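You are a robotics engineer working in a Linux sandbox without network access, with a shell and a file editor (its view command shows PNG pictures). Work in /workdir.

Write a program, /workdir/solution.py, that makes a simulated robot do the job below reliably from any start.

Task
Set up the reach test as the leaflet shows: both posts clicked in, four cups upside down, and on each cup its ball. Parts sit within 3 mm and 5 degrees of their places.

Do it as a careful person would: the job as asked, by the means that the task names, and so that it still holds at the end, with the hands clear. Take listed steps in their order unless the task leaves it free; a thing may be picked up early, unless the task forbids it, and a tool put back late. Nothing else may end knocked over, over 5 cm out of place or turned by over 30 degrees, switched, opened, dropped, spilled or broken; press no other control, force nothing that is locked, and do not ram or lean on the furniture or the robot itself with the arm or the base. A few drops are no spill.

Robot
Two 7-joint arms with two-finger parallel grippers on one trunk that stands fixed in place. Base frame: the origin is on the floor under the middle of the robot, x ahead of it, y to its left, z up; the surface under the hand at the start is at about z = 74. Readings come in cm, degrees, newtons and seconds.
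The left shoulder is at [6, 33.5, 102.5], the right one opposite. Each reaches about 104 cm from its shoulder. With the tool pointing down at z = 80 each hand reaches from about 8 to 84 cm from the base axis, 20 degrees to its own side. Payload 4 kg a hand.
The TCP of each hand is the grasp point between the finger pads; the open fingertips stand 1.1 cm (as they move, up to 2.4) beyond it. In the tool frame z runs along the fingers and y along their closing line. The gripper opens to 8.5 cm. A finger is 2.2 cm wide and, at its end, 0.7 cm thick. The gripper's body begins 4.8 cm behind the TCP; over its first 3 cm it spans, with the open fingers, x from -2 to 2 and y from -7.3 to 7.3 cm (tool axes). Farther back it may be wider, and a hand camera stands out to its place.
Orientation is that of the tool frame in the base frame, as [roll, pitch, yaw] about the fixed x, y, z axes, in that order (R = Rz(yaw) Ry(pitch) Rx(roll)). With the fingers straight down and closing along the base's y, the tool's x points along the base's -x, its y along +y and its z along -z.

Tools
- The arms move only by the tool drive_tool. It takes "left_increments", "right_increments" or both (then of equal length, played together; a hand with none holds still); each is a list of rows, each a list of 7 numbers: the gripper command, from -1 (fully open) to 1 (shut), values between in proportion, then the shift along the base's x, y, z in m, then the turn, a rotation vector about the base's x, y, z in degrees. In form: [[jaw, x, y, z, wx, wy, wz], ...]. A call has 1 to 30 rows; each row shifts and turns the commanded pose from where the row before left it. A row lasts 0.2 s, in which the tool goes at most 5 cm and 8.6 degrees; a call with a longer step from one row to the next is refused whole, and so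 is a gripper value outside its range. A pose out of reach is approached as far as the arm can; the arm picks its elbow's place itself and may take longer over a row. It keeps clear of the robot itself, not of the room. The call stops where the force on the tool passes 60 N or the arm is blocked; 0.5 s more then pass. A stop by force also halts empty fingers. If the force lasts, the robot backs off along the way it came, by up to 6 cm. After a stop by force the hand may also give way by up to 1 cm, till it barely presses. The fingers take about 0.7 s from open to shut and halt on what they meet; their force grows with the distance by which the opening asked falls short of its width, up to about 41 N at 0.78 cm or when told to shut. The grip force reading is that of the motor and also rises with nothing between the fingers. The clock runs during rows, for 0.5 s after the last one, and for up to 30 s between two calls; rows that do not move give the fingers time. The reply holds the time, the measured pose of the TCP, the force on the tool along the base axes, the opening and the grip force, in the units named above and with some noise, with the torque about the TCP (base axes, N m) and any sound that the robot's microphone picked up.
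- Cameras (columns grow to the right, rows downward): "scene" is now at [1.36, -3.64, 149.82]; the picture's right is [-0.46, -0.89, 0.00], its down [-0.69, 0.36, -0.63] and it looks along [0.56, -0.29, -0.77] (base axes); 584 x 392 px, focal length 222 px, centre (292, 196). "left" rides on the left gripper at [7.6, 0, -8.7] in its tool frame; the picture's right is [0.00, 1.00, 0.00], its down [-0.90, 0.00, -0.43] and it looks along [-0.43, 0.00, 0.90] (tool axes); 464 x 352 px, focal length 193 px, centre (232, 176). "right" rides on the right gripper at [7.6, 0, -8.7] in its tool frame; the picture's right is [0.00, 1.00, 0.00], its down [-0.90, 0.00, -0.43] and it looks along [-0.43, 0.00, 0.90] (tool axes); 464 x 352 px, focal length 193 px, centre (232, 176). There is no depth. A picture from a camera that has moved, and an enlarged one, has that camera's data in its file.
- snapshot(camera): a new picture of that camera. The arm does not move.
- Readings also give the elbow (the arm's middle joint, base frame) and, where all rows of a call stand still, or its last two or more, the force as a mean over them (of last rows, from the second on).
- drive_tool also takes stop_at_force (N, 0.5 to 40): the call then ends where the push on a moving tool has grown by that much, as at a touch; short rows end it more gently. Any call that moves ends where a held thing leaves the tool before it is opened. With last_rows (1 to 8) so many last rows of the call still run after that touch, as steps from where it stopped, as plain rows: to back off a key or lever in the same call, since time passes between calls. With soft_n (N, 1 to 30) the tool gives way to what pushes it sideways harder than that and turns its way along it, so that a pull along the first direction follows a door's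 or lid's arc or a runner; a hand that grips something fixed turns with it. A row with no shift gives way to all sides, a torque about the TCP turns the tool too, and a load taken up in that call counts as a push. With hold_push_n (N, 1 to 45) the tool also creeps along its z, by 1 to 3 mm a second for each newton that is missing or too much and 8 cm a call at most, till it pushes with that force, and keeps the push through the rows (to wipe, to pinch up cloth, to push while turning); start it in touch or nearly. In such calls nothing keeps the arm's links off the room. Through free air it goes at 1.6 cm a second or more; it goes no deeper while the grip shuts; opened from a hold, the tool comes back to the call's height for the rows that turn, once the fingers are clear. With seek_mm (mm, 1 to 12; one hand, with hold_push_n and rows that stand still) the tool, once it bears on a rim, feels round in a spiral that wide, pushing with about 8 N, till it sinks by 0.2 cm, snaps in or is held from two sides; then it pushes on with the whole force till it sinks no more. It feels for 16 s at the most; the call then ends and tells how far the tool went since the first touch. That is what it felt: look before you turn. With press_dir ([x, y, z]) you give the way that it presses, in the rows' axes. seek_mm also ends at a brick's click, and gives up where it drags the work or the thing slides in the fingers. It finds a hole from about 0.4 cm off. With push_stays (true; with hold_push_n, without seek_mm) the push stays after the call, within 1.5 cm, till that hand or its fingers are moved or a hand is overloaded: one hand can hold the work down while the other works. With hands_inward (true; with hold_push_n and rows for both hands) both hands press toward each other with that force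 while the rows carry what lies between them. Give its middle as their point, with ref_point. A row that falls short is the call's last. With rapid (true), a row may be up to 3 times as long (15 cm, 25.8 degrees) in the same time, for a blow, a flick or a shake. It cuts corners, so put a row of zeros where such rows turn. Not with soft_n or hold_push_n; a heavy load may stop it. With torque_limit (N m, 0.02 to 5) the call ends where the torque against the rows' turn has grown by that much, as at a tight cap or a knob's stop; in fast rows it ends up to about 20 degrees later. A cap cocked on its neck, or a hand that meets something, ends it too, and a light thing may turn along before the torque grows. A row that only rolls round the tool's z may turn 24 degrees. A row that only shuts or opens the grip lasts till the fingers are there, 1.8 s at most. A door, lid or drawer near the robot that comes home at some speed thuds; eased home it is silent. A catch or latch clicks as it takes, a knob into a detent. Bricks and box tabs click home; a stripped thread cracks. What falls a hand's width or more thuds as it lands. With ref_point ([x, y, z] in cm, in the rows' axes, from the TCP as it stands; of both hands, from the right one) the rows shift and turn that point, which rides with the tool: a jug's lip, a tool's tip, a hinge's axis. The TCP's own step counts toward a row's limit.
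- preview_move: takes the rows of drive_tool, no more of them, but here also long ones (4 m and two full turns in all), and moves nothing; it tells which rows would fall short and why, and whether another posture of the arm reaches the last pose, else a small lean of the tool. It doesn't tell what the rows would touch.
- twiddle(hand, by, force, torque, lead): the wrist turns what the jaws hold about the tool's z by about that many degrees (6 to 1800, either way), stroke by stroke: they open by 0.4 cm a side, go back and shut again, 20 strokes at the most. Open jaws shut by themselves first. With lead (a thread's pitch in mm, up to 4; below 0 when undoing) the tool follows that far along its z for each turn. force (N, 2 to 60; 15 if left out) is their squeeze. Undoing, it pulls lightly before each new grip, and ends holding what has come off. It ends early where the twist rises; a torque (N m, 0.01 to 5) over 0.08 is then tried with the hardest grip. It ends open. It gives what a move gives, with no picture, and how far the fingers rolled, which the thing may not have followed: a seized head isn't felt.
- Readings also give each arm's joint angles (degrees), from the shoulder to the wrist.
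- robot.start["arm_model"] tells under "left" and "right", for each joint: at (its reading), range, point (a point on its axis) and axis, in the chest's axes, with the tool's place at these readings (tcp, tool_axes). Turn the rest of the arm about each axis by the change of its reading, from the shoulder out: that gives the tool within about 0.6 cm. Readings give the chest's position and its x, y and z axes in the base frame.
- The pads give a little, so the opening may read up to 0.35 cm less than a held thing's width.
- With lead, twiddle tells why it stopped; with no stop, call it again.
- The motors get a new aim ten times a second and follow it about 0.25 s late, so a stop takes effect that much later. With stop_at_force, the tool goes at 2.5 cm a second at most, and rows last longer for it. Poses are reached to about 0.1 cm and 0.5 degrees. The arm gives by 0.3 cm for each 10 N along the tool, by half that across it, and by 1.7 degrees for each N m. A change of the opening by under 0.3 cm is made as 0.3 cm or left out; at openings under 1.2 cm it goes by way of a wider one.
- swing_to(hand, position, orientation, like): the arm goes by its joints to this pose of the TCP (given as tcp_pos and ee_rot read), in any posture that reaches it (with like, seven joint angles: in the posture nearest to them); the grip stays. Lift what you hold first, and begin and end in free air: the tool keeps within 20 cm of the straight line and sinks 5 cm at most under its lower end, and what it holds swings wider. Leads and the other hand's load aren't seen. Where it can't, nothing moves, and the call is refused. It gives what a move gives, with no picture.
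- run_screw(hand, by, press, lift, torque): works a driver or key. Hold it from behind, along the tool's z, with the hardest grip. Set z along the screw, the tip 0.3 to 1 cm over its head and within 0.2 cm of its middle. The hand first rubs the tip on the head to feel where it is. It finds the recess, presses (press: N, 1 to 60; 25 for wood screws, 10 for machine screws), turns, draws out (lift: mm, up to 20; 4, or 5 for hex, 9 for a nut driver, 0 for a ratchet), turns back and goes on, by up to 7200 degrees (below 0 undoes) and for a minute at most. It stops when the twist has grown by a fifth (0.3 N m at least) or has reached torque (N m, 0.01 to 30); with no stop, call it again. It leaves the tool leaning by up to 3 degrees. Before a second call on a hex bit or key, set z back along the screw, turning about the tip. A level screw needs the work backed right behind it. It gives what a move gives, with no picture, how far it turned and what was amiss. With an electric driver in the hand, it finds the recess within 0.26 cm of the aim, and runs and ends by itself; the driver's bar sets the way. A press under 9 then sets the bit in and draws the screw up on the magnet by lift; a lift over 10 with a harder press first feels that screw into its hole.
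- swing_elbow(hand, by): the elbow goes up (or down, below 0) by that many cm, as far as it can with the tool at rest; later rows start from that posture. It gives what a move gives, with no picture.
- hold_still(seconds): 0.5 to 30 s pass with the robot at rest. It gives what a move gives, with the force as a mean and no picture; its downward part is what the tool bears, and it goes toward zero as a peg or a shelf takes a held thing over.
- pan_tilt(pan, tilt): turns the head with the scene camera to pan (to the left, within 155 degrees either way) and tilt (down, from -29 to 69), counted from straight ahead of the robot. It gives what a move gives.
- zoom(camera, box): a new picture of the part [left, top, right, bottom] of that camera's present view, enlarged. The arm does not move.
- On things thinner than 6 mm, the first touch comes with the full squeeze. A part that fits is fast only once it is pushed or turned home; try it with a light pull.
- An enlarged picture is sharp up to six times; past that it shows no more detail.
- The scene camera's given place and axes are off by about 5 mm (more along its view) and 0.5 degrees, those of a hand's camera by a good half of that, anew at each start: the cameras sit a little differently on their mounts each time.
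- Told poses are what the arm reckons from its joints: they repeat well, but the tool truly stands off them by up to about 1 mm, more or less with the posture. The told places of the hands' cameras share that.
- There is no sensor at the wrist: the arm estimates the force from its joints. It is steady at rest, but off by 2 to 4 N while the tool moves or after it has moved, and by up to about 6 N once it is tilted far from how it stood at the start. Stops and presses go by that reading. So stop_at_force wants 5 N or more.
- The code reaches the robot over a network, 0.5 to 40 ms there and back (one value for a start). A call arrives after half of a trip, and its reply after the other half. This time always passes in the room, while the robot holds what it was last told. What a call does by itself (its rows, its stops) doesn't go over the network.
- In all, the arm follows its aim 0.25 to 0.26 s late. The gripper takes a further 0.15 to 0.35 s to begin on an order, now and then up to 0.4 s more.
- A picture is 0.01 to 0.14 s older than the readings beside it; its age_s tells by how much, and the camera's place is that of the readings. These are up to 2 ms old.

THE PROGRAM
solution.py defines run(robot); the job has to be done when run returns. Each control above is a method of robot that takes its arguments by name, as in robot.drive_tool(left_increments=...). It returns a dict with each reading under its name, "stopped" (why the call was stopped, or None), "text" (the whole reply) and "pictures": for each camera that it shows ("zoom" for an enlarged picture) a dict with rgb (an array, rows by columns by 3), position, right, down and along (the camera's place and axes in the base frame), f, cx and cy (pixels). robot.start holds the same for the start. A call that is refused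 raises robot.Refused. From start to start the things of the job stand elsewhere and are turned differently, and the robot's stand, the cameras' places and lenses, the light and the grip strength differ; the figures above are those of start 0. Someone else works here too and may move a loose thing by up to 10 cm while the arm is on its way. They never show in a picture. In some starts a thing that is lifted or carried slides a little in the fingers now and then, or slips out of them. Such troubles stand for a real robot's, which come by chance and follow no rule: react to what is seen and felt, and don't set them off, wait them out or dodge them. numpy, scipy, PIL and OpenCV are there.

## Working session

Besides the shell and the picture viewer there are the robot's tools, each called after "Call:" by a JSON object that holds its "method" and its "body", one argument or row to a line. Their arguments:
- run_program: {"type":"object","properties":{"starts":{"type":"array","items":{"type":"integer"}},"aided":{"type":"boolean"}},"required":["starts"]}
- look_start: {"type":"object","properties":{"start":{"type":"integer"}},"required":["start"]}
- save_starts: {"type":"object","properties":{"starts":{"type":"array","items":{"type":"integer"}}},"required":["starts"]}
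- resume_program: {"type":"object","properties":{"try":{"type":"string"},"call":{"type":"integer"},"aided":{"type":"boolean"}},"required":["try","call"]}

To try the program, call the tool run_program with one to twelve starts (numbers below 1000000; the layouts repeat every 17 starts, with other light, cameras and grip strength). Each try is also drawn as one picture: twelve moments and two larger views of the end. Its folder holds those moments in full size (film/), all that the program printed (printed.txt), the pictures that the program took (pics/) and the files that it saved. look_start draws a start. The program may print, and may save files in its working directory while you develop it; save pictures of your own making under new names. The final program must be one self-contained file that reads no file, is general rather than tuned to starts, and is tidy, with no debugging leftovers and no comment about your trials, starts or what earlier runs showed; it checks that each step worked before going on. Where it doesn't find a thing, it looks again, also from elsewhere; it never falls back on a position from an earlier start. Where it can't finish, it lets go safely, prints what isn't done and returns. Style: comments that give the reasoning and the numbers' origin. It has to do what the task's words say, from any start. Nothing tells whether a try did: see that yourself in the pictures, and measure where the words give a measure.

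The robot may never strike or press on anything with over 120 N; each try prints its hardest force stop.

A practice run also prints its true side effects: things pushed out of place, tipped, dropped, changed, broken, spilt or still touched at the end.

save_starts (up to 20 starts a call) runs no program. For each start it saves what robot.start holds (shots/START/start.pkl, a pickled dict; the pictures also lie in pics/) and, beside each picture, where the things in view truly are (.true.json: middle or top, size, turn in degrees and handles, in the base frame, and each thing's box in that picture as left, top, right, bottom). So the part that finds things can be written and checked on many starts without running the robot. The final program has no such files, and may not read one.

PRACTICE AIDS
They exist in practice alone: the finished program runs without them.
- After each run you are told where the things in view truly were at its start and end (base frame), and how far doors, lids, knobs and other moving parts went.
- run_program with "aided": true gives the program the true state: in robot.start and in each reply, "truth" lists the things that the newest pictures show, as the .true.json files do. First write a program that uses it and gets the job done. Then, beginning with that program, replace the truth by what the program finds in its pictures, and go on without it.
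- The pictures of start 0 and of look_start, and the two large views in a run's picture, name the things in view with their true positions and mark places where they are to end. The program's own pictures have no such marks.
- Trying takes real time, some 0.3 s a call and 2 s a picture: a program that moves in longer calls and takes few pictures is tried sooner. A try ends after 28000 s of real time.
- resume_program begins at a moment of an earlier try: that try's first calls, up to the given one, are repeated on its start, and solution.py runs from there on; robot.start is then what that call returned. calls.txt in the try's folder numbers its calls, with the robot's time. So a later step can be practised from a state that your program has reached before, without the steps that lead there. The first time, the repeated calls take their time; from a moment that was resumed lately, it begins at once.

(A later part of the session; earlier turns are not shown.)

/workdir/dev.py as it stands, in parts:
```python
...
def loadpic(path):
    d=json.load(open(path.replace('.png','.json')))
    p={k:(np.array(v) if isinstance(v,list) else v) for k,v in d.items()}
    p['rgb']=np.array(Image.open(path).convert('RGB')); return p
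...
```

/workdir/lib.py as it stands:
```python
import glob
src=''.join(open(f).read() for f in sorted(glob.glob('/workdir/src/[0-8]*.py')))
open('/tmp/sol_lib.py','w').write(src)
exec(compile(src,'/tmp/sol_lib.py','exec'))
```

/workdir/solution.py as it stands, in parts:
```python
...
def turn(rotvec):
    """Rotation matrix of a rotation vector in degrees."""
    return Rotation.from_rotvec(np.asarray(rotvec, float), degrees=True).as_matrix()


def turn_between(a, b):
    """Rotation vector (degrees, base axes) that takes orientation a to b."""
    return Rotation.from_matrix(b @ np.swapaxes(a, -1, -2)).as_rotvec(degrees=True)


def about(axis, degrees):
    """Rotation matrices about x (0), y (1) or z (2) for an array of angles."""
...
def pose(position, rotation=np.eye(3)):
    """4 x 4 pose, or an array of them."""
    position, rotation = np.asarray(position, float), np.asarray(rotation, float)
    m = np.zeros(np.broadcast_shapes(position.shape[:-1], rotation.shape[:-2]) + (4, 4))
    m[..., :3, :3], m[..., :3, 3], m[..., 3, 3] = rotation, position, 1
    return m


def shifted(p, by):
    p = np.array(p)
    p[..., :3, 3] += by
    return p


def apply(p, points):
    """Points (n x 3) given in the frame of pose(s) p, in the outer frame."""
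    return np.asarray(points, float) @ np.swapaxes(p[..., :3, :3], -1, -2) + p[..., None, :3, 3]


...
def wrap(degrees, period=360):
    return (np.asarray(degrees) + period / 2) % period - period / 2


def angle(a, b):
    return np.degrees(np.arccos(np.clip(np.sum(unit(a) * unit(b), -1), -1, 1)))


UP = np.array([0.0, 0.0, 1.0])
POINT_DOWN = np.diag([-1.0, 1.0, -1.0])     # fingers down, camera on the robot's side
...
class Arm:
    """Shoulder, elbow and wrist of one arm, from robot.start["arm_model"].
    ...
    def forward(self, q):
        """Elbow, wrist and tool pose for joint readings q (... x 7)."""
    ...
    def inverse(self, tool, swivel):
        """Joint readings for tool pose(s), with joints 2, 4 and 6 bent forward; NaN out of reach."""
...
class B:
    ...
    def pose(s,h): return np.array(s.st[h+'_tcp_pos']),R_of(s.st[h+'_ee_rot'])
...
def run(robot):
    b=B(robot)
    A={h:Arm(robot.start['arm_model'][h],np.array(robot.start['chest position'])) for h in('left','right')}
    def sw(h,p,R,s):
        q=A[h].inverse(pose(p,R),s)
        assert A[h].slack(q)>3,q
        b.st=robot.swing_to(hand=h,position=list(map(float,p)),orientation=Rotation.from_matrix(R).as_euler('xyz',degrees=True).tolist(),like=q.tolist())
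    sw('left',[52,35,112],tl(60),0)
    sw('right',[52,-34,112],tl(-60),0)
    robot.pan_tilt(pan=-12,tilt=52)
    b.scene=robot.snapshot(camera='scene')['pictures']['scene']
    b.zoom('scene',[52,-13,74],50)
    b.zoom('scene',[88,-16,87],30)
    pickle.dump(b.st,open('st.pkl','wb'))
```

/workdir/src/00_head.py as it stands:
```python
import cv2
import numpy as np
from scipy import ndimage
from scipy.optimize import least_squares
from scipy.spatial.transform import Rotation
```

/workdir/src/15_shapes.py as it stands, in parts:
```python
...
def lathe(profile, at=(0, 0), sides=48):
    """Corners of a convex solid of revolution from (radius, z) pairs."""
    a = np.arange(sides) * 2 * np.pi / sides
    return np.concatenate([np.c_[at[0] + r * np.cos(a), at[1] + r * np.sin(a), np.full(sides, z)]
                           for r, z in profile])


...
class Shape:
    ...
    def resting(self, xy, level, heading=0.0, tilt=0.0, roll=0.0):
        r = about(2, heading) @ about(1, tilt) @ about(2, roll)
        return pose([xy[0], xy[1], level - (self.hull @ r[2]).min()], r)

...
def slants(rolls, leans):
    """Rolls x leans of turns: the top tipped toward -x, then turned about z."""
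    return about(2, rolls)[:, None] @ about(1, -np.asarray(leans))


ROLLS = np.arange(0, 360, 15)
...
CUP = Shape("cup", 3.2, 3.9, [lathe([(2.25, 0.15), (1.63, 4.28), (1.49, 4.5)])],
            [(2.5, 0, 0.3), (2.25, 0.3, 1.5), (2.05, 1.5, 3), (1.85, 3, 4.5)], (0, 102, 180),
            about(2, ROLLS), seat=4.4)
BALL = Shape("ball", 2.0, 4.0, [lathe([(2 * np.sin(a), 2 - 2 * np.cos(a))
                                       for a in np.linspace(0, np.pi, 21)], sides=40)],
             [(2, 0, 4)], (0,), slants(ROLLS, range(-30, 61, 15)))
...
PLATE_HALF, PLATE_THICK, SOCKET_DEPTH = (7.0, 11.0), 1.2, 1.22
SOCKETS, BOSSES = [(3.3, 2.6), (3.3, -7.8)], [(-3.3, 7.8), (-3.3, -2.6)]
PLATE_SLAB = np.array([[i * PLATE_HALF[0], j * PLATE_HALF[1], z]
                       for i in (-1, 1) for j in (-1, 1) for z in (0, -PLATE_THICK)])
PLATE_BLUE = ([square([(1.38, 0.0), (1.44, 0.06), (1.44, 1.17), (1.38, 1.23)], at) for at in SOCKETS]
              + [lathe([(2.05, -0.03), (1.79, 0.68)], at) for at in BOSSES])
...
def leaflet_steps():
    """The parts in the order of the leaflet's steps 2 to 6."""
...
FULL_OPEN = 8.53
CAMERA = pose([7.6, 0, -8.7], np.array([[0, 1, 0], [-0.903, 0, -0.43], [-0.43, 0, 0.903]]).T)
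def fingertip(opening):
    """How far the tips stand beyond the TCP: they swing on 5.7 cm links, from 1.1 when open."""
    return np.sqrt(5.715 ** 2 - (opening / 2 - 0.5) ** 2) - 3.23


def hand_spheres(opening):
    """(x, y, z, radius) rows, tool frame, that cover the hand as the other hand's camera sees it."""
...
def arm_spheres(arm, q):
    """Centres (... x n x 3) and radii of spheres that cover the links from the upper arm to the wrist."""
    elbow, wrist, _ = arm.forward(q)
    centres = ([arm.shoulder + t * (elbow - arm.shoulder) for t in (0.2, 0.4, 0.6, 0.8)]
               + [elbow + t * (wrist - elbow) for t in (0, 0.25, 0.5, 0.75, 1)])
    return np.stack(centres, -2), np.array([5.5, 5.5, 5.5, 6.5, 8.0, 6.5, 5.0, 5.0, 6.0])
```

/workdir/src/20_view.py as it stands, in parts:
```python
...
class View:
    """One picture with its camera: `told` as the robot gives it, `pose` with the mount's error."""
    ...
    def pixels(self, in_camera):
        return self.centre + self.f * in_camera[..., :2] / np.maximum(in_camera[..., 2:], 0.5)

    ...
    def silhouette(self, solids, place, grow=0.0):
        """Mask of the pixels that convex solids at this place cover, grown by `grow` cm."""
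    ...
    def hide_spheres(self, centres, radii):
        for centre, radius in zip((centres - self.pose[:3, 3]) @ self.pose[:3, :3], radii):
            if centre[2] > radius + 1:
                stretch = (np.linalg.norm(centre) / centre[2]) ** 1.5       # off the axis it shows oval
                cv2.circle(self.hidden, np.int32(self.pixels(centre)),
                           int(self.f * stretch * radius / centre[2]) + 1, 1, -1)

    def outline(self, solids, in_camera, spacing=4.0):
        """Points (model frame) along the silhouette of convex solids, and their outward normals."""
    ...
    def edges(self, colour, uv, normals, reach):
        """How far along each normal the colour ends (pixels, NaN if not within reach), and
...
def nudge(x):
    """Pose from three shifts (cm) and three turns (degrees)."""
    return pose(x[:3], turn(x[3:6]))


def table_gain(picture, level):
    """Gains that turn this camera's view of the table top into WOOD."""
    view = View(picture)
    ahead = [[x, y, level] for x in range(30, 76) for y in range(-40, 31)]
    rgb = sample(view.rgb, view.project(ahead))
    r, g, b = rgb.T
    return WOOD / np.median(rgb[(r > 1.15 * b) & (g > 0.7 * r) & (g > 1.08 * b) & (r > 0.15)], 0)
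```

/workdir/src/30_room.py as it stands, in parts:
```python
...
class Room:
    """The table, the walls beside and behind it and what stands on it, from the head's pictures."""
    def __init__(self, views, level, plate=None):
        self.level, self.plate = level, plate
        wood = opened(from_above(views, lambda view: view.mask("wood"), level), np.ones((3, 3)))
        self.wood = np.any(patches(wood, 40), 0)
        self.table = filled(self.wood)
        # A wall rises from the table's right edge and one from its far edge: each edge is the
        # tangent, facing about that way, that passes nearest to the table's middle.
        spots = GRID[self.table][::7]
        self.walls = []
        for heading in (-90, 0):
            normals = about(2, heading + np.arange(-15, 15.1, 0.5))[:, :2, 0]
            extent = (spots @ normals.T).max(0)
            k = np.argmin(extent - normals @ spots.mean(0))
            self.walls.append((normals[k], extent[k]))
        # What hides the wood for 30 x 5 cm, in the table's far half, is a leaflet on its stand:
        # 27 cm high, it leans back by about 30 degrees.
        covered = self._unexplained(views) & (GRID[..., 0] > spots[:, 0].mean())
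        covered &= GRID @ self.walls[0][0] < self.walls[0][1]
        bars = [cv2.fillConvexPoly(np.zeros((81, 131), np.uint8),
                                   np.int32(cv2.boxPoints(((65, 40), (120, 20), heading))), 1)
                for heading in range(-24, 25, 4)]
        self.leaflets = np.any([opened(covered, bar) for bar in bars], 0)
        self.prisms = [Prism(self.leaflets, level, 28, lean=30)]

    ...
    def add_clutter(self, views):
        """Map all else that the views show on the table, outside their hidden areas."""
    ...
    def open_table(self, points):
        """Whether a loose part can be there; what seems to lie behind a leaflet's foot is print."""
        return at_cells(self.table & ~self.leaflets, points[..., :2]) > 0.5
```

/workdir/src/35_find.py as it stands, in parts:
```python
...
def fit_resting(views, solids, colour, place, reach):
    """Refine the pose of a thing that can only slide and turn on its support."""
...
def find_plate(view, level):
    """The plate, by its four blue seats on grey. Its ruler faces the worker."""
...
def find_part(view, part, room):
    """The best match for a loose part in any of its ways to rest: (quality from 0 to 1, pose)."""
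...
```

View /workdir/v/a.png

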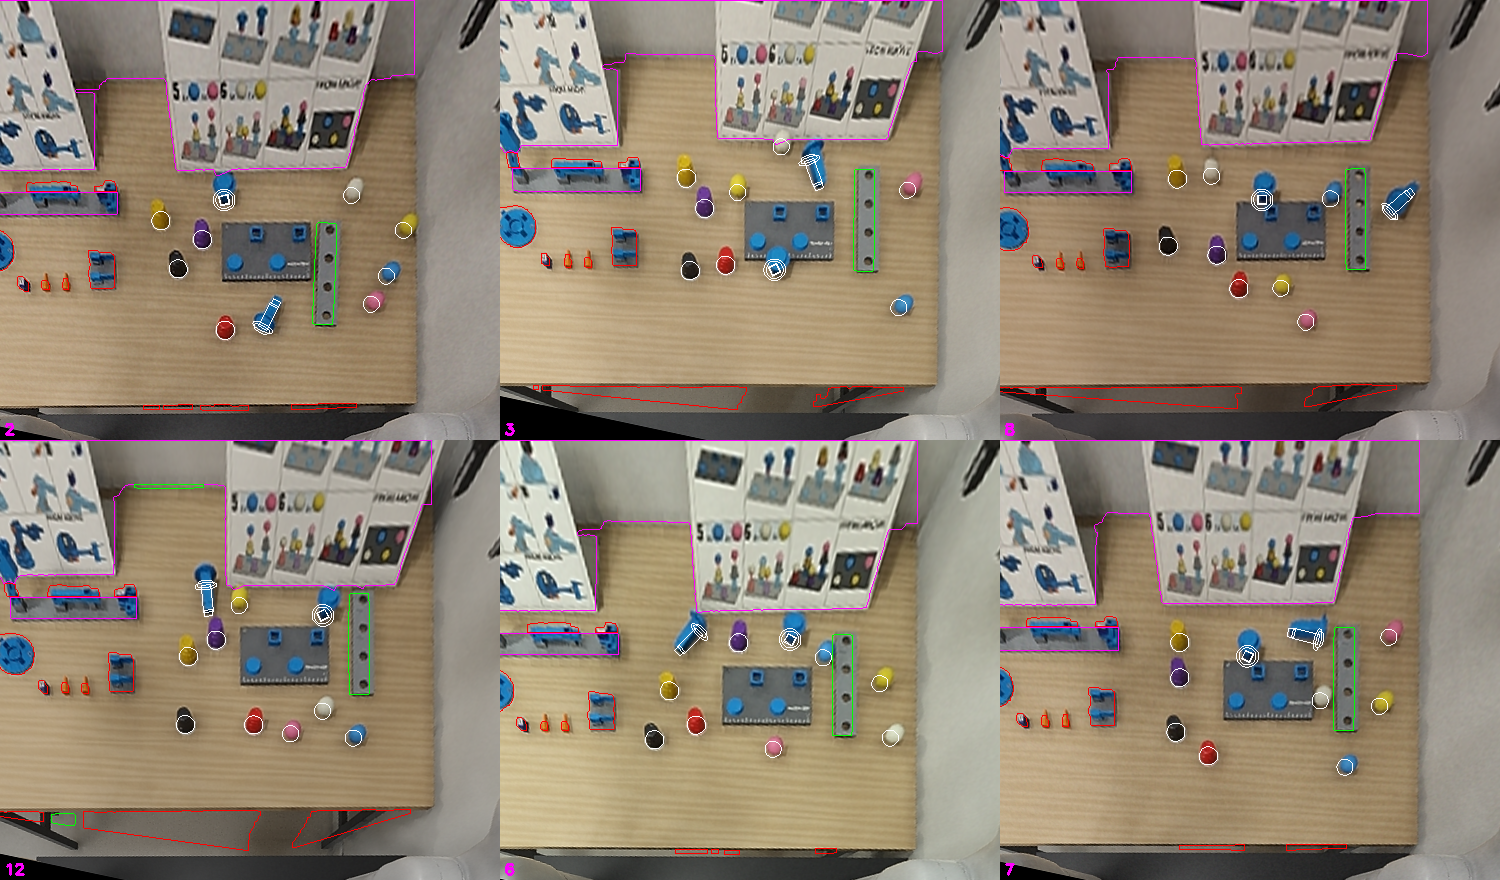

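```bash
cd /workdir && sed -i 's/hides the wood for 30 x 5 cm/hides the wood for 30 x 10 cm/; s/np.zeros((81, 131), np.uint8)/np.zeros((91, 131), np.uint8)/; s/((65, 40), (120, 20), heading)/((65, 45), (120, 40), heading)/' src/30_room.py && cat > src/40_robot.py <<'EOF'


# ---------------------------------------------------------------- the robot

class Trouble(Exception):
    """A step didn't work; the message tells what was seen or felt."""


class Link:
    """The robot's controls, and its newest readings."""

    def __init__(self, robot):
        self.robot, self.readings = robot, dict(robot.start)

    def call(self, control, **arguments):
        try:
            reply = getattr(self.robot, control)(**arguments)
        except self.robot.Refused as refusal:
            raise Trouble(f"{control} was refused: {refusal}") from refusal
        self.readings.update(reply)
        return reply


class Camera:
    """A camera with its colour gains and, once calibrated, the error of its mount."""

    def __init__(self, link, name, carrier=lambda: np.eye(4)):
        self.link, self.name, self.carrier = link, name, carrier
        picture = link.readings["pictures"][name]
        self.gain, self.mount = table_gain(picture, TABLE_LEVEL), np.eye(4)
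        self._remember(picture)

    def _remember(self, picture):
        self.whole = View(picture)
        self.offset = np.linalg.inv(self.carrier()) @ self.whole.told

    def snapshot(self):
        picture = self.link.call("snapshot", camera=self.name)["pictures"][self.name]
        self._remember(picture)
        return View(picture, self.gain, self.mount)

    def zoom(self, points, margin):
        """An enlarged picture of these points and `margin` cm around them."""
        local = apply(np.linalg.inv(self.carrier() @ self.offset @ self.mount), points)
        size, border = self.whole.size, margin * self.whole.f / max(np.median(local[:, 2]), 1)
        uv = self.whole.pixels(local)
        low, high = np.clip([uv.min(0) - border, uv.max(0) + border], 0, size)
        box = size * np.clip(((high - low) / size).max(), 1 / 6, 1)
        corner = np.clip((low + high - box) / 2, 0, size - box)
        reply = self.link.call("zoom", camera=self.name, box=np.r_[corner, corner + box].tolist())
        return View(reply["pictures"]["zoom"], self.gain, self.mount)


class Hand:
    def __init__(self, link, side):
        self.link, self.side = link, side
        self.outward = 1 if side == "left" else -1
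        self.arm = Arm(link.readings["arm_model"][side], np.array(link.readings["chest position"]))
        self.camera = Camera(link, side, lambda: self.tool)
        self.asked = FULL_OPEN
        self.part = None        # what it holds
        self.in_hand = None     # that part's pose in the tool frame

    def read(self, name):
        return np.array(self.link.readings[f"{self.side}_{name}"], float)

    @property
    def tool(self):
        return pose(self.read("tcp_pos"), Rotation.from_euler("xyz", self.read("ee_rot"), True).as_matrix())

    @property
    def joints(self):
        return self.read("joint angles")

    @property
    def opening(self):
        return float(self.read("grip_width"))

    def bulk(self):
        """Spheres (tool frame) that cover the hand and what it holds."""
        spheres = hand_spheres(self.opening)
        if self.part is None:
            return spheres
        load = self.part.shape.spheres()
        return np.r_[spheres, np.c_[apply(self.in_hand, load[:, :3]), load[:, 3]]]

    def drive(self, rows=1, shift=(0, 0, 0), spin=(0, 0, 0), **options):
        """Equal rows that add up to this shift (cm) and turn (degrees)."""
        row = [1 - 2 * self.asked / FULL_OPEN, *np.divide(shift, 100 * rows), *np.divide(spin, rows)]
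        return self.link.call("drive_tool", **{self.side + "_increments": [list(map(float, row))] * rows},
                              **options)

    def line(self, target, step=2.0, **options):
        """Move straight to a pose, `step` cm a row; returns why it stopped short, if it did."""
        tool = self.tool
        shift, spin = target[:3, 3] - tool[:3, 3], turn_between(tool[:3, :3], target[:3, :3])
        rows = int(np.clip(np.ceil(max(np.linalg.norm(shift) / step, np.linalg.norm(spin) / 5)), 1, 30))
        return self.drive(rows, shift, spin, **options)["stopped"]

    def move(self, target, step=2.0, **options):
        """A straight move that is meant to touch nothing."""
        stopped = self.line(target, step, **options)
        if stopped or np.linalg.norm(self.tool[:3, 3] - target[:3, 3]) > 0.5:
            raise Trouble(f"the {self.side} hand fell short: {stopped}")

    def swing(self, target, joints):
        stopped = self.link.call(
            "swing_to", hand=self.side, position=target[:3, 3].tolist(), like=joints.tolist(),
            orientation=Rotation.from_matrix(target[:3, :3]).as_euler("xyz", True).tolist())["stopped"]
        if stopped:
            raise Trouble(f"the {self.side} arm's swing was stopped: {stopped}")

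    def grip(self, width):
        self.asked = float(np.clip(width, 0, FULL_OPEN))
        self.drive()
EOF
cat > src/50_plan.py <<'EOF'


# ---------------------------------------------------------------- planning

HOVER = 6.0                             # the hand looks from this far above its work, then goes straight down
PLAY = 1.6                              # the fingers open this much wider than the part
SWIVELS = np.arange(-60, 61, 15)
LEANS = np.arange(-150, 151, 15)


def grasps(shape):
    """Tool poses (ROLLS x LEANS) in a part's frame. All close across its axis, 1 cm behind the
    fingertips; a positive lean lowers the camera's side, so that it sees under the part."""
    return pose(np.zeros(3), slants(ROLLS, LEANS) @ POINT_DOWN) @ pose((1.0 - fingertip(shape.width)) * UP)


def lean_of(tools):
    return np.degrees(np.arctan2(-tools[..., 2, 0], -tools[..., 2, 2]))


class Planner:
    """Chooses postures and ways that keep an arm clear of the room, the parts and the other arm."""

    def __init__(self, hands, parts):
        self.hands, self.parts, self.room = hands, parts, None

    def gaps(self, hand, centres, radii, without=None):
        """Least gap between spheres (... x n x 3) and all but the table top, up to about 8 cm."""
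        points = centres.reshape(-1, 3)
        distance = self.room.distance(points)
        other = self.hands[self.hands[0] is hand]
        links, widths = arm_spheres(other.arm, other.joints)
        robot = np.r_[np.c_[links, widths],
                      np.c_[apply(other.tool, [[0, 0, -3], [2, 0, -12], [0, 0, -21]]), [8, 9.5, 5]],
                      [[0, 0, z, 14] for z in range(80, 151, 10)]]                  # trunk and head
        distance = np.minimum(distance, (cdist(points, robot[:, :3]) - robot[:, 3]).min(1))
        for part in self.parts:
            if part.pose is not None and part is not without and part is not hand.part:
                near = np.abs(points - part.pose[:3, 3]).max(1) < 16
                distance[near] = np.minimum(distance[near], part.shape.distance(part.pose, points[near]))
        return (distance.reshape(centres.shape[:-1]) - radii).min(-1)

    def rate(self, hand, tools, width, without=None, rise=HOVER):
        """The cost (inf where it can't be done) and the best elbow swivel for coming down by `rise`
        to each tool pose, and working the fingers there round something this wide."""
        q = hand.arm.inverse(np.stack([tools, shifted(tools, rise * UP)])[:, :, None], SWIVELS)
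        slack = hand.arm.slack(q).min(0)
        lean = lean_of(tools)
        # Coming straight down needs a level closing line; a joint near its end throws the elbow about.
        usable = ((slack > 10) & (np.abs(q[1] - q[0]).max(-1) < 30)
                  & ((np.abs(tools[:, 2, 1]) < 0.2) & (lean > -50) & (lean < 70))[:, None])
        cost = np.full(usable.shape, np.inf)
        some = usable.any(1)
        if some.any():
            bulk = np.unique(np.r_[hand_spheres(width), hand_spheres(width + PLAY)], axis=0)
            centres = apply(tools[some], bulk[:, :3])
            hand_gap = np.min([self.gaps(hand, centres + up * UP, bulk[:, 3], without)
                               for up in np.linspace(0, rise, 4)], 0)
            hand_gap[(centres[..., 2] - bulk[:, 3]).min(1) < self.room.level + 0.25] = 0
            arm_gap = self.gaps(hand, *arm_spheres(hand.arm, np.nan_to_num(q[:, some]))).min(0)
            with np.errstate(divide="ignore"):
                cost[some] = ((2 / np.maximum(hand_gap - 0.1, 0) + ((lean[some] - 30) / 35) ** 2)[:, None]
                              + 4 / np.maximum(arm_gap - 0.7, 0) + 8 / np.maximum(slack[some] - 10, 0)
                              + (SWIVELS / 60) ** 2)
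        cost[~usable] = np.inf
        return cost.min(1), SWIVELS[cost.argmin(1)]

    def best_placing(self, hand, part, in_hand, goals):
        """(cost, goal, swivel) for the easiest of the goal poses, with the part held like this."""
        tools = goals @ np.linalg.inv(in_hand)
        cost, swivel = self.rate(hand, tools, part.shape.width, part)
        cost += angle(goals[:, :3, 2], UP) / 5 * (part.shape is not BALL)   # upright, if it can be
        k = cost.argmin()
        return cost[k], goals[k], swivel[k]

    def best_picking(self, part, goals, seated):
        """(cost, hand, tool pose, swivel) for the easiest grasp that gets the part to one of the goals."""
        best = (np.inf, None, None, None)
        tools = part.pose @ grasps(part.shape)
        for hand in self.hands:
            cost, swivel = (a.reshape(tools.shape[:2]) for a in
                            self.rate(hand, tools.reshape(-1, 4, 4), part.shape.width, part))
            if seated and part.shape.kind == "post":
                cost[:, LEANS < 25] = np.inf        # the disc would hide the peg from the camera
            for k in sorted(zip(cost.argmin(0), range(len(LEANS))), key=cost.__getitem__):
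                if cost[k] < best[0]:
                    total = cost[k] + self.best_placing(hand, part, held_as(part, tools[k]), goals)[0]
                    best = min(best, (total, hand, tools[k], swivel[k]), key=lambda option: option[0])
        return best

    def free_places(self, part):
        """Poses on bare table where the part is easy to take again: its top toward the robot."""
        spots = np.array([[x, y, self.room.level + 1] for x in range(34, 62, 3) for y in range(-30, 31, 3)])
        room = np.min([self.room.distance(spots)]
                      + [other.shape.distance(other.pose, spots) for other in self.parts
                         if other.pose is not None and other is not part], 0)
        cost = np.maximum(10 - room, 0) + np.linalg.norm(spots[:, :2] - [46, 0], axis=1) / 10
        cost[(room < 5) | ~self.room.open_table(spots)] = np.inf
        places = []
        while np.isfinite(cost.min()) and len(places) < 3:
            places.append(spots[cost.argmin()])
            cost[np.linalg.norm(spots - places[-1], axis=1) < 9] = np.inf
        if not places:
            raise Trouble("no free place on the table")
        turns = part.shape.twins[:, :3, :3]
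        poses = [part.shape.resting(spot, self.room.level, heading, tilt)
                 for spot in places for tilt in part.shape.rests[1:2] for heading in range(120, 241, 30)]
        poses = [p @ pose(np.zeros(3), about(2, roll)) for p in poses for roll in range(0, 360, 90)]
        return np.concatenate([pose([*spot[:2], self.room.level + part.shape.foot], turns) for spot in places]
                              + [np.reshape(poses, (-1, 4, 4))])

    def way(self, hand, target, swivel):
        """Joint postures to pass on the way to the target, the last being the target's own."""
        arm, bulk = hand.arm, hand.bulk()
        start, end = hand.joints, arm.inverse(target, swivel)
        if arm.slack(end) < 0:
            raise Trouble("out of reach")

        def gaps_at(q):
            centres = apply(arm.forward(q)[2], bulk[:, :3])
            # The arm model is good to 1 cm, and the links' spheres are 1 cm larger than the links.
            return np.min([self.gaps(hand, centres, bulk[:, 3]),
                           (centres[..., 2] - bulk[:, 3]).min(-1) - self.room.level,
                           self.gaps(hand, *arm_spheres(arm, q)) + 1], 0)

        def raised(tool, turned, heights):
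            return [[q] for q in (arm.inverse(shifted(tool, h * UP), turned) for h in heights) if arm.slack(q) > 0]

        outs = [[]] + raised(hand.tool, arm.swivel(start), (5, 12))
        ins = [[]] + raised(target, swivel, (5, 12))
        middle = (([start] + outs[-1])[-1] + ([end] + ins[-1])[-1]) / 2
        detours = [q for q in middle + np.random.default_rng(0).normal(0, 16, (60, 7)) if arm.slack(q) > 0]
        routes = [a + b for a in outs for b in ins] + [outs[-1] + [q] + ins[-1] for q in detours]
        needed = min(1.5, gaps_at(np.array([start, end])).min() - 0.3)
        best = (np.inf, None)
        for route in routes:
            stops = [start, *route, end]
            q = np.concatenate([np.linspace(a, b, int(np.abs(b - a).max() / 2) + 2)
                                for a, b in zip(stops, stops[1:])])
            gaps = gaps_at(q)
            crowding = np.sum(np.maximum(3.5 - gaps, 0) ** 2)
            if gaps.min() > needed:
                best = min(best, (crowding + len(q) / 10, stops), key=lambda option: option[0])
                if crowding < 3:
                    break
        if best[1] is None:
            raise Trouble("no clear way")
        return [q for a, b in zip(best[1], best[1][1:]) for q in legs(arm, a, b)]

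    def go(self, hand, target, swivel):
        *through, end = self.way(hand, target, swivel)
        for q in through:
            hand.swing(hand.arm.forward(q)[2], q)
        hand.swing(target, end)


def legs(arm, start, end):
    """Halve a swing till each piece stays well within swing_to's bounds (20 cm aside, 5 cm down)."""
    track = arm.forward(np.linspace(start, end, 21))[2][:, :3, 3]
    aside = np.linalg.norm(track - np.linspace(track[0], track[-1], 21), axis=1).max()
    if aside < 12 and track[:, 2].min() > track[[0, -1], 2].min() - 2.5:
        return [end]
    return legs(arm, start, (start + end) / 2) + legs(arm, (start + end) / 2, end)


def held_as(part, tool):
    """The part's pose in the tool frame. A ball has no axis, so it is given the tool's."""
    in_hand = np.linalg.inv(tool) @ part.pose
    return pose(in_hand[:3, 3], POINT_DOWN) if part.shape is BALL else in_hand
EOF
cat > src/60_job.py <<'EOF'


# ---------------------------------------------------------------- the job

class Job:
    def __init__(self, robot):
        self.link = Link(robot)
        self.hands = [Hand(self.link, side) for side in ("left", "right")]
        self.head = Camera(self.link, "scene")
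        self.parts = leaflet_steps()
        self.planner = Planner(self.hands, self.parts)
        self.level, self.plate, self.wide = TABLE_LEVEL, None, None

    # ------------------------------------------------------------ looking

    def screen(self, view, part=None, plate=False):
        """Mark in a view what hides this part (or the plate), or can't be told from it by colour."""
        view.hidden[:] = 0
        for hand in self.hands:
            spheres = hand_spheres(hand.opening)
            view.hide_spheres(apply(hand.tool, spheres[:, :3]), spheres[:, 3])
            view.hide_spheres(*arm_spheres(hand.arm, hand.joints))
        if part is None and not plate:
            return view
        if part is not None and part.colour == "blue":
            view.hidden |= view.silhouette(PLATE_BLUE, self.plate, 0.1)
        depth = np.inf if plate or part.pose is None else np.linalg.norm(part.pose[:3, 3] - view.pose[:3, 3])
        for other in self.parts:
            if other is not part and other.pose is not None and (
                    np.linalg.norm(other.pose[:3, 3] - view.pose[:3, 3]) < depth or other.colour == part.colour):
                view.hidden |= view.silhouette(other.shape.solids, other.pose, 0.15)
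        return view

    def locate(self, view, part, reach):
        """Refit a part near where it was last seen: (pose, support, visible)."""
        headings = (0, 30, 60) if part.shape.kind == "post" and part.pose[2, 2] > 0.9 and not part.placed else (0,)
        self.screen(view, part)
        return max((fit_resting([view], part.shape.solids, part.colour,
                                part.pose @ pose(np.zeros(3), about(2, heading)), reach) for heading in headings),
                   key=lambda result: result[1])

    def search(self, view):
        """Check the loose parts against a view, and seek those that aren't where they were."""
        for part in self.parts:
            if not part.placed and part.pose is not None:
                place, support, visible = self.locate(view, part, 0.5)
                if visible > 0.4:
                    part.pose = place if support > 0.7 else None
        missing = [part for part in self.parts if part.pose is None]
        while missing:
            # Of parts that share a colour, the clearest match goes first and is then masked out.
            (quality, place), part = max(((find_part(self.screen(view, part), part, self.planner.room), part)
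                                          for part in missing if part.colour == missing[0].colour),
                                         key=lambda result: result[0][0])
            part.pose = place if quality > 0.5 else None
            missing.remove(part)

    def survey(self):
        """With both arms aside, map the room and the parts anew from the head."""
        for hand in self.hands:
            self.park(hand)
        self.wide = self.wide or self.head.snapshot()
        if self.plate is None:
            self.plate = find_plate(self.wide, self.level)
            if self.plate is None:
                raise Trouble("the plate isn't in sight")
        view = self.head.zoom(apply(self.plate, [[30, 30, 0], [30, -38, 0], [-26, 28, 0], [-26, -38, 0]]), 2)
        views = [self.screen(view), self.screen(self.wide)]
        room = self.planner.room = Room(views, self.level, self.plate)
        self.check_placed()
        self.search(view)
        for view in views:
            self.screen(view).hidden |= view.silhouette([PLATE_SLAB, *PLATE_BLUE], self.plate, 0.7)
            for part in self.parts:
                if part.pose is not None:
                    view.hidden |= view.silhouette([part.shape.hull], part.pose, 0.7)
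        room.add_clutter(views)

    def check_placed(self):
        """See that the top of each stack is in its place; what bears it must then be right too."""
        placed = [part for part in self.parts if part.placed]
        if not placed:
            return
        view = self.head.zoom(np.concatenate([apply(part.pose, part.shape.hull) for part in placed]), 2)
        for part in reversed(placed):
            if not any(other.placed and other.seat is part for other in placed):
                place, support, visible = self.locate(view, part, 0.4)
                if visible > 0.25 and (support < 0.5 or not self.in_place(part, place, 0.3)):
                    print(f"The {part.name} isn't seen in its place.")
                    part.placed, part.pose = False, place if support > 0.5 else None

    def in_place(self, part, place, tolerance):
        goal = part.goal(self.plate)
        return (np.linalg.norm(place[:3, 3] - goal[:3, 3]) < tolerance
                and (part.shape is BALL or angle(place[:3, 2], UP) < 4))

    # ------------------------------------------------------------ getting ready

    def park(self, hand):
        """Ahead of its shoulder, above the leaflet's height and out of the head's view of the table."""
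        target = pose([52, 34 * hand.outward, self.level + 40], about(2, 60 * hand.outward) @ POINT_DOWN)
        if np.linalg.norm(hand.tool[:3, 3] - target[:3, 3]) > 1:
            self.planner.go(hand, target, 0)

    def look_at(self, hand, point, distance, roll, lean):
        """Bring the hand's camera to face a point from this distance, about so rolled and leant."""
        turns = (slants(ROLLS, LEANS) @ POINT_DOWN).reshape(-1, 3, 3)
        # 8 degrees off the tool's z is the middle of the view that the fingers leave free.
        tools = pose(point - turns @ (CAMERA[:3, 3] + distance * about(1, -8)[:, 2]), turns)
        cost, swivel = self.planner.rate(hand, tools, FULL_OPEN - PLAY, rise=0)
        cost += (wrap(np.repeat(ROLLS, len(LEANS)) - roll) / 25) ** 2 + ((lean_of(tools) - lean) / 10) ** 2
        if not np.isfinite(cost.min()):
            raise Trouble("no posture to look from")
        self.planner.go(hand, tools[cost.argmin()], swivel[cost.argmin()])

    def calibrate(self):
        """Fit the plate's place and the three cameras' mounts to views of its four seats.

        Seen with the tool rolled and leant in different ways, a mount's error moves the seats about
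        while the plate's own place doesn't.
        """
        seats, views = np.concatenate(PLATE_BLUE), {}
        for k, hand in enumerate(self.hands):
            for roll, lean in ((60, 0), (150, 0), (75, 40), (0, 40)):
                self.look_at(hand, self.plate[:3, 3], 27, roll * hand.outward, lean)
                views[self.screen(hand.camera.zoom(apply(self.plate, seats), 4), plate=True)] = k
            self.park(hand)
        found = [place for place in (find_plate(view, self.level) for view in list(views)[::3])
                 if place is not None]
        if not found:
            raise Trouble("the hands' cameras don't show the plate")
        rough = pose(np.median(found, 0)[:3, 3], found[0][:3, :3])

        def plate(x):
            return pose(rough[:3, 3] + x[:3], about(2, x[3]) @ rough[:3, :3])

        def mount(x, k):
            return nudge(x[4 + 6 * k:10 + 6 * k])

        error = np.array([0.5, 0.5, 0.8, 0.5, 0.5, 0.5])    # as told for the head; a good half for a hand
        x, support, _ = fit(list(views), PLATE_BLUE, "blue",
                            lambda x, view: np.linalg.inv(view.told @ mount(x, views[view])) @ plate(x),
                            np.r_[1, 1, 0.3, 2, 0.6 * error, 0.6 * error], 1.2)
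        view = self.screen(self.head.zoom(apply(self.plate, seats), 4), plate=True)
        offset = np.r_[(plate(x) - self.plate)[:3, 3] @ view.told[:3, :3], 0, 0, 0]
        y, head_support, _ = fit([view], PLATE_BLUE, "blue",
                                 lambda y, view: np.linalg.inv(view.told @ nudge(y)) @ plate(x), error, 1.0, offset)
        if min(support, head_support) < 0.6:
            raise Trouble("the views of the plate don't agree")
        for k, hand in enumerate(self.hands):
            hand.camera.mount = mount(x, k)
        self.head.mount, self.plate, self.wide = nudge(y), plate(x), None
        self.level = self.plate[2, 3] - PLATE_THICK
        for part in self.parts:
            part.pose = None

    # ------------------------------------------------------------ picking up

    def goals(self, part):
        return part.goal(self.plate) @ part.shape.twins

    def approach(self, part):
        """Hover over the part with the grasp that suits its seat or, if none does, a free place.
        Returns the hand, the grasp and whether it suits the seat."""
        for _ in range(4):
            cost, hand, tool, swivel = self.planner.best_picking(part, self.goals(part), True)
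            direct = cost < 20
            if not direct:
                other = self.planner.best_picking(part, self.planner.free_places(part), False)
                direct = cost <= other[0]
                cost, hand, tool, swivel = (cost, hand, tool, swivel) if direct else other
            if hand is None:
                raise Trouble("no grasp has room")
            self.park(self.hands[self.hands[0] is hand])
            hand.grip(part.shape.width + PLAY)
            self.planner.go(hand, shifted(tool, HOVER * UP), swivel)
            before = part.pose
            place, support, visible = self.locate(hand.camera.zoom(apply(before, part.shape.hull), 2), part, 0.8)
            if support > 0.6 and visible > 0.3:
                part.pose = place
                spin = place[:3, :3] @ before[:3, :3].T if abs(place[2, 2]) < 0.9 else np.eye(3)
                tool = pose(place[:3, 3] + spin @ (tool[:3, 3] - before[:3, 3]), spin @ tool[:3, :3])
                if np.linalg.norm(place[:3, 3] - before[:3, 3]) < 0.8:
                    return hand, tool, direct
            else:
                part.pose = None
                raise Trouble("it is no longer where it was")
        raise Trouble("it keeps moving")

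    def pick(self, hand, part, tool):
        hand.move(shifted(tool, HOVER * UP))
        hand.move(tool, stop_at_force=8)
        place, support, _ = self.locate(hand.camera.zoom(apply(part.pose, part.shape.hull), 1.5), part, 0.5)
        if support < 0.5 or np.linalg.norm(place[:3, 3] - part.pose[:3, 3]) > 0.5:
            raise Trouble("it isn't between the fingers")
        hand.grip(part.shape.width - 0.3 if part.shape is CUP else 0)
        if abs(hand.opening - part.shape.width) > 0.5:
            raise Trouble(f"the fingers closed to {hand.opening:.1f} cm")
        hand.part, hand.in_hand = part, held_as(part, hand.tool)
        hand.move(shifted(hand.tool, HOVER * UP))

    # ------------------------------------------------------------ putting down

    def measure_held(self, hand, view):
        """Update the held part's pose in the hand: it may have slid or pivoted between the pads."""
        part, tool, before = hand.part, hand.tool, hand.in_hand
        part.pose = tool @ before
        self.screen(view, part)

        def held(x):
            return pose(before[:3, 3] + x[:3], turn(x[3:]) @ before[:3, :3])

        for reach in (0.4, 1.2):
            x, support, visible = fit([view], part.shape.solids, part.colour,
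                                      lambda x, view: np.linalg.inv(view.pose) @ tool @ held(x),
                                      np.array([1, 0.25, 1, 10, 15, 10]) * reach, reach)
            if support > 0.7 and visible > 0.2:
                hand.in_hand = pose(held(x)[:3, 3], POINT_DOWN) if part.shape is BALL else held(x)
                part.pose = tool @ hand.in_hand
                return
        raise Trouble("it isn't seen in the hand")

    def seat_offset(self, view, part):
        """How far the seat shows from where it should be: what is left of the arm's and camera's errors."""
        if isinstance(part.seat, Part):
            solids, colour, place = part.seat.shape.solids, part.seat.colour, part.seat.pose
            self.screen(view, part.seat)
        else:
            solids, colour, place = [PLATE_BLUE[(SOCKETS + BOSSES).index(part.seat)]], "blue", self.plate
            self.screen(view, plate=True)
        x, support, visible = fit([view], solids, colour,
                                  lambda x, view: np.linalg.inv(view.pose) @ shifted(place, x), [0.2, 0.2, 0.02], 0.3)
        if support < 0.5 and visible > 0.3:
            raise Trouble("its seat isn't as it should be")
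        return x

    def carry(self, hand, goals):
        """Bring the held part over the easiest of the goal poses, and return that one."""
        cost, goal, swivel = self.planner.best_placing(hand, hand.part, hand.in_hand, goals)
        if not np.isfinite(cost):
            raise Trouble("no room for the hand to put it there")
        self.planner.go(hand, shifted(goal @ np.linalg.inv(hand.in_hand), HOVER * UP), swivel)
        return goal

    def aligned(self, hand, goal):
        """The tool pose that puts the held part at the goal; a round part isn't turned about its axis."""
        now = hand.tool @ hand.in_hand
        if hand.part.shape is CUP:
            spin = turn_between(goal[:3, :3], now[:3, :3]) @ goal[:3, 2]
            goal = goal @ pose(np.zeros(3), about(2, spin))
        return goal @ np.linalg.inv(hand.in_hand)

    def release(self, hand):
        part, hand.part = hand.part, None
        part.pose = hand.tool @ hand.in_hand
        hand.grip(part.shape.width + PLAY)
        hand.move(shifted(hand.tool, HOVER * UP))

    def set_down(self, hand):
        part = hand.part
        goal = self.carry(hand, self.planner.free_places(part))
        self.measure_held(hand, hand.camera.zoom(apply(hand.tool @ hand.in_hand, part.shape.hull), 1.5))
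        tool = self.aligned(hand, goal)
        hand.move(shifted(tool, HOVER * UP))
        hand.line(tool, stop_at_force=6)
        self.release(hand)

    def put_on_seat(self, hand):
        part = hand.part
        goal = self.carry(hand, self.goals(part))
        height = 3.0 + SOCKET_DEPTH * (part.shape.kind == "post")
        hand.move(shifted(self.aligned(hand, goal), height * UP))
        for _ in range(5):
            points = np.r_[apply(hand.tool @ hand.in_hand, part.shape.hull),
                           apply(shifted(goal, -part.shape.foot * UP), lathe([(2.7, 0), (2.7, -2)]) @ goal[:3, :3])]
            view = hand.camera.zoom(points, 1)
            self.measure_held(hand, view)
            seat = shifted(goal, self.seat_offset(view, part))
            tool = self.aligned(hand, seat)
            above, before = shifted(tool, height * UP), hand.tool
            hand.move(above)
            if (np.linalg.norm(above[:3, 3] - before[:3, 3]) > 0.4
                    or np.linalg.norm(turn_between(before[:3, :3], above[:3, :3])) > 4):
                continue
            if part.shape.kind == "post":
                self.press_home(hand, tool)
            else:
                hand.line(tool, 1.0, stop_at_force=6)
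            self.measure_held(hand, hand.camera.zoom(apply(hand.tool @ hand.in_hand, part.shape.hull), 1))
            if self.in_place(part, shifted(part.pose, goal[:3, 3] - seat[:3, 3]), 0.2):
                self.release(hand)
                part.placed, part.pose = True, goal
                return
            hand.move(shifted(hand.tool, height * UP))
        raise Trouble("it doesn't settle on its seat")

    def press_home(self, hand, tool):
        hand.move(shifted(tool, (SOCKET_DEPTH + 0.3) * UP), 1.0)
        hand.line(shifted(tool, -0.3 * UP), 0.2, stop_at_force=12)
        hand.line(shifted(tool, -0.8 * UP), 0.1, stop_at_force=25)
        hand.line(tool, 0.2)

    # ------------------------------------------------------------ the whole

    def transfer(self, part):
        if part.pose is None:
            raise Trouble("it isn't in sight")
        hand, tool, direct = self.approach(part)
        self.pick(hand, part, tool)
        if direct:
            self.put_on_seat(hand)
        else:
            self.set_down(hand)

    def run(self):
        self.link.call("pan_tilt", pan=-12, tilt=52)
        self.planner.room = Room([self.screen(self.head.snapshot())], self.level)
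        self.survey()
        self.calibrate()
        for _ in range(13):
            self.survey()
            part = next((part for part in self.parts if not part.placed), None)
            if part is None:
                break
            self.transfer(part)


def run(robot):
    Job(robot).run()
EOF
sed -i 's/^from scipy.optimize import least_squares/from scipy.spatial.distance import cdist/' src/00_head.py
sed -i 's/^# The plate.s frame: origin/TABLE_LEVEL = 74.0      # as told; the calibration refines it\n&/' src/15_shapes.py
cat > src/90_debug.py <<'EOF'


# ======== dev only
import time as _t, traceback as _tb, pickle as _pk
np.set_printoptions(precision=2, suppress=True, linewidth=200)
_N = [0]; _J = [None]; _calls = [0]
def _log(*a): print(f"[{_calls[0]} {_J[0].link.readings['time_s']:.0f}s]" if _J[0] else '', *a, flush=True)
_call = Link.call
def _lcall(self, control, **a):
    _calls[0] += 1
    r = _call(self, control, **a)
    extra = [l for l in r.get('text', '').split('\n') if any(k in l.lower() for k in ('sound', 'click', 'thud', 'seek', 'felt'))]
    if r.get('stopped') or extra or 'hold_push_n' in a or a.get('stop_at_force', 0) > 9:
        side = a.get('hand') or ('left' if 'left_increments' in a else 'right')
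        _log('   ', control, side, 'z', r[side + '_tcp_pos'][2], 'F', r[side + '_force'], 'stopped:', r.get('stopped'), extra)
    return r
Link.call = _lcall
_fit = fit
def fit(views, solids, colour, in_camera, spread, reach, start=0.0):
    import sys
    x, s, v = _fit(views, solids, colour, in_camera, spread, reach, start)
    f = sys._getframe(1); names = []
    while f: names.append(f.f_code.co_name); f = f.f_back
    who = next((n for n in names if n in ('measure_held', 'seat_offset', 'calibrate', 'approach', 'pick', 'check_placed', 'find_part', 'find_plate', 'search')), '?')
    if who not in ('find_part', 'find_plate') and (who != 'search' or s < .7):
        _N[0] += 1
        _log(f'  fit#{_N[0]} {who} {colour} x={x} sup={s:.2f} vis={v:.2f}')
        ims = []
        for view in views:
            im = np.uint8(np.clip(view.rgb * 255, 0, 255)); im[view.hidden > 0] //= np.array([1, 2, 1], np.uint8)
            pl = in_camera(x, view); p, n = view.outline(solids, pl); uv = view.pixels(apply(pl, p))
            off, seen = view.edges(colour, uv, n, 4)
            for (u, w), o in zip(uv, off): cv2.circle(im, (int(u * 16), int(w * 16)), 16, (0, 255, 0) if abs(o) < 2 else (255, 0, 0), -1, cv2.LINE_AA, 4)
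            ims.append(im)
        if len(ims) == 8: ims = [np.vstack([np.hstack(ims[:4]), np.hstack(ims[4:])])]
        cv2.imwrite(f'f{_N[0]:03d}_{who}.jpg', ims[0][..., ::-1])
    return x, s, v
def _wrap(cls, name, show):
    old = getattr(cls, name)
    def new(self, *a, **k):
        t = _t.process_time(); r = old(self, *a, **k); m = show(self, a, r)
        if m: _log(name, m, f'({_t.process_time() - t:.1f})')
        return r
    setattr(cls, name, new)
def _tl(T): return f'{T[:3, 3]} roll {np.degrees(np.arctan2(-T[0, 1], T[1, 1])):.0f} lean {lean_of(T):.0f}'
_wrap(Planner, 'best_picking', lambda s, a, r: f'{a[0].name} at {a[0].pose[:3, 3]} tilt {angle(a[0].pose[:3, 2], UP):.0f} seated={a[2]} cost {r[0]:.1f} ' + (f'{r[1].side} {_tl(r[2])} sw {r[3]}' if r[1] else ''))
_wrap(Planner, 'way', lambda s, a, r: f'{a[0].side} {_tl(a[1])} sw {a[2]} legs {len(r)}')
_wrap(Hand, 'grip', lambda s, a, r: f'{a[0]:.2f} -> {s.opening} F {s.read("grip_force")}' if s.asked < s.opening - .05 or a[0] < 4.5 else '')
_wrap(Job, 'calibrate', lambda s, a, r: f'plate {s.plate[:3, 3]}')
def _keep(s, a, r):
    _pk.dump(dict(plate=s.plate, level=s.level, mounts=[c.mount for c in (s.head, s.hands[0].camera, s.hands[1].camera)], parts=[(p.pose, p.placed) for p in s.parts]), open(f'state{_calls[0]}.pkl', 'wb'))
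    return 'missing ' + str([p.name for p in s.parts if p.pose is None])
_wrap(Job, 'survey', _keep)
def run(robot):
    _J[0] = job = Job(robot)
    try: job.run()
    except Exception: _tb.print_exc()
    _log('placed', sum(p.placed for p in job.parts))
EOF
cat > mk.sh <<'EOF'
#!/bin/sh
cd /workdir
if [ "$1" = final ]; then cat src/[0-8]*.py > solution.py; else cat src/*.py > solution.py; fi
python -m pyflakes solution.py 2>/dev/null | head; python -m py_compile solution.py; wc -l solution.py
EOF
chmod +x mk.sh; ./mk.sh
```

```text
1333 solution.py
```

```bash
cd /workdir && wc -l src/* | tail -12; cat > t_plan.py <<'EOF'
import sys,time
from dev import *
from lib import *
np.set_printoptions(precision=1,suppress=True,linewidth=200)
class Mock:
    class Refused(Exception): pass
    def __init__(s,i):
        s.start=start(i); s.i=i
        s.A={h:Arm(s.start['arm_model'][h],np.array(s.start['chest position'])) for h in('left','right')}
    def pan_tilt(s,**k): return {}
    def snapshot(s,camera): return {'pictures':{'scene':loadpic(f'runs/009_start{s.i}/pics/005_scene.png')}}
    def zoom(s,camera,box): s.box=box; return {'pictures':{'zoom':loadpic(f'runs/009_start{s.i}/pics/006_zoom.png')}}
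    def swing_to(s,hand,position,orientation,like): return {hand+'_tcp_pos':position,hand+'_ee_rot':orientation,hand+'_joint angles':like,'stopped':None}
def tl(T): return f'r{np.degrees(np.arctan2(-T[0, 1], T[1, 1])):.0f} l{lean_of(T):.0f}'
for i in map(int,sys.argv[1:]):
    m=Mock(i); j=Job(m); t=time.time()
    j.planner.room=Room([j.screen(j.head.snapshot())],74); j.survey()
    out=f'{i} {np.array(m.box)}:'
    for p in j.parts:
        for rep in range(2):
            c,h,tool,sw=j.planner.best_picking(p,j.goals(p),True)
            out+=f' | {p.name[:3]}{p.name.split()[1][0]} {c:.0f}'
            if c<20: out+=f' {h.side[0]} {tl(tool)}'; break
            fp=j.planner.free_places(p); c2,h2,tool2,sw2=j.planner.best_picking(p,fp,False)
            out+=f' reloc {c2:.0f}'
            if c2>=c: break
            p.pose=j.planner.best_placing(h2,p,held_as(p,tool2),fp)[1]; out+=f' {h2.side[0]} {tl(tool2)} ->{p.pose[:3,3]}'
        p.pose,p.placed=p.goal(j.plate),True
    print(out,f'{time.time()-t:.0f}s',flush=True)
EOF
python t_plan.py 1 2 3 4 5 6 & python t_plan.py 7 8 9 10 11 12; wait
```

```text
    5 src/00_head.py
  137 src/10_kin.py
  155 src/15_shapes.py
  179 src/20_view.py
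  113 src/30_room.py
   73 src/35_find.py
  115 src/40_robot.py
  169 src/50_plan.py
  329 src/60_job.py
   58 src/90_debug.py
 1333 totalTraceback (most recent call last):
  File "/workdir/t_plan.py", line 21, in <module>
    c,h,tool,sw=j.planner.best_picking(p,j.goals(p),True)
                ~~~~~~~~~~~~~~~~~~~~~~^^^^^^^^^^^^^^^^^^^
  File "/tmp/sol_lib.py", line 856, in best_picking
    tools = part.pose @ grasps(part.shape)
            ~~~~~~~~~~^~~~~~~~~~~~~~~~~~~~
ValueError: matmul: Input operand 0 does not have enough dimensions (has 0, gufunc core with signature (n?,k),(k,m?)->(n?,m?) requires 1)
Traceback (most recent call last):
  File "/workdir/t_plan.py", line 21, in <module>
    c,h,tool,sw=j.planner.best_picking(p,j.goals(p),True)
                ~~~~~~~~~~~~~~~~~~~~~~^^^^^^^^^^^^^^^^^^^
  File "/tmp/sol_lib.py", line 856, in best_picking
    tools = part.pose @ grasps(part.shape)
            ~~~~~~~~~~^~~~~~~~~~~~~~~~~~~~
ValueError: matmul: Input operand 0 does not have enough dimensions (has 0, gufunc core with signature (n?,k),(k,m?)->(n?,m?) requires 1)
```

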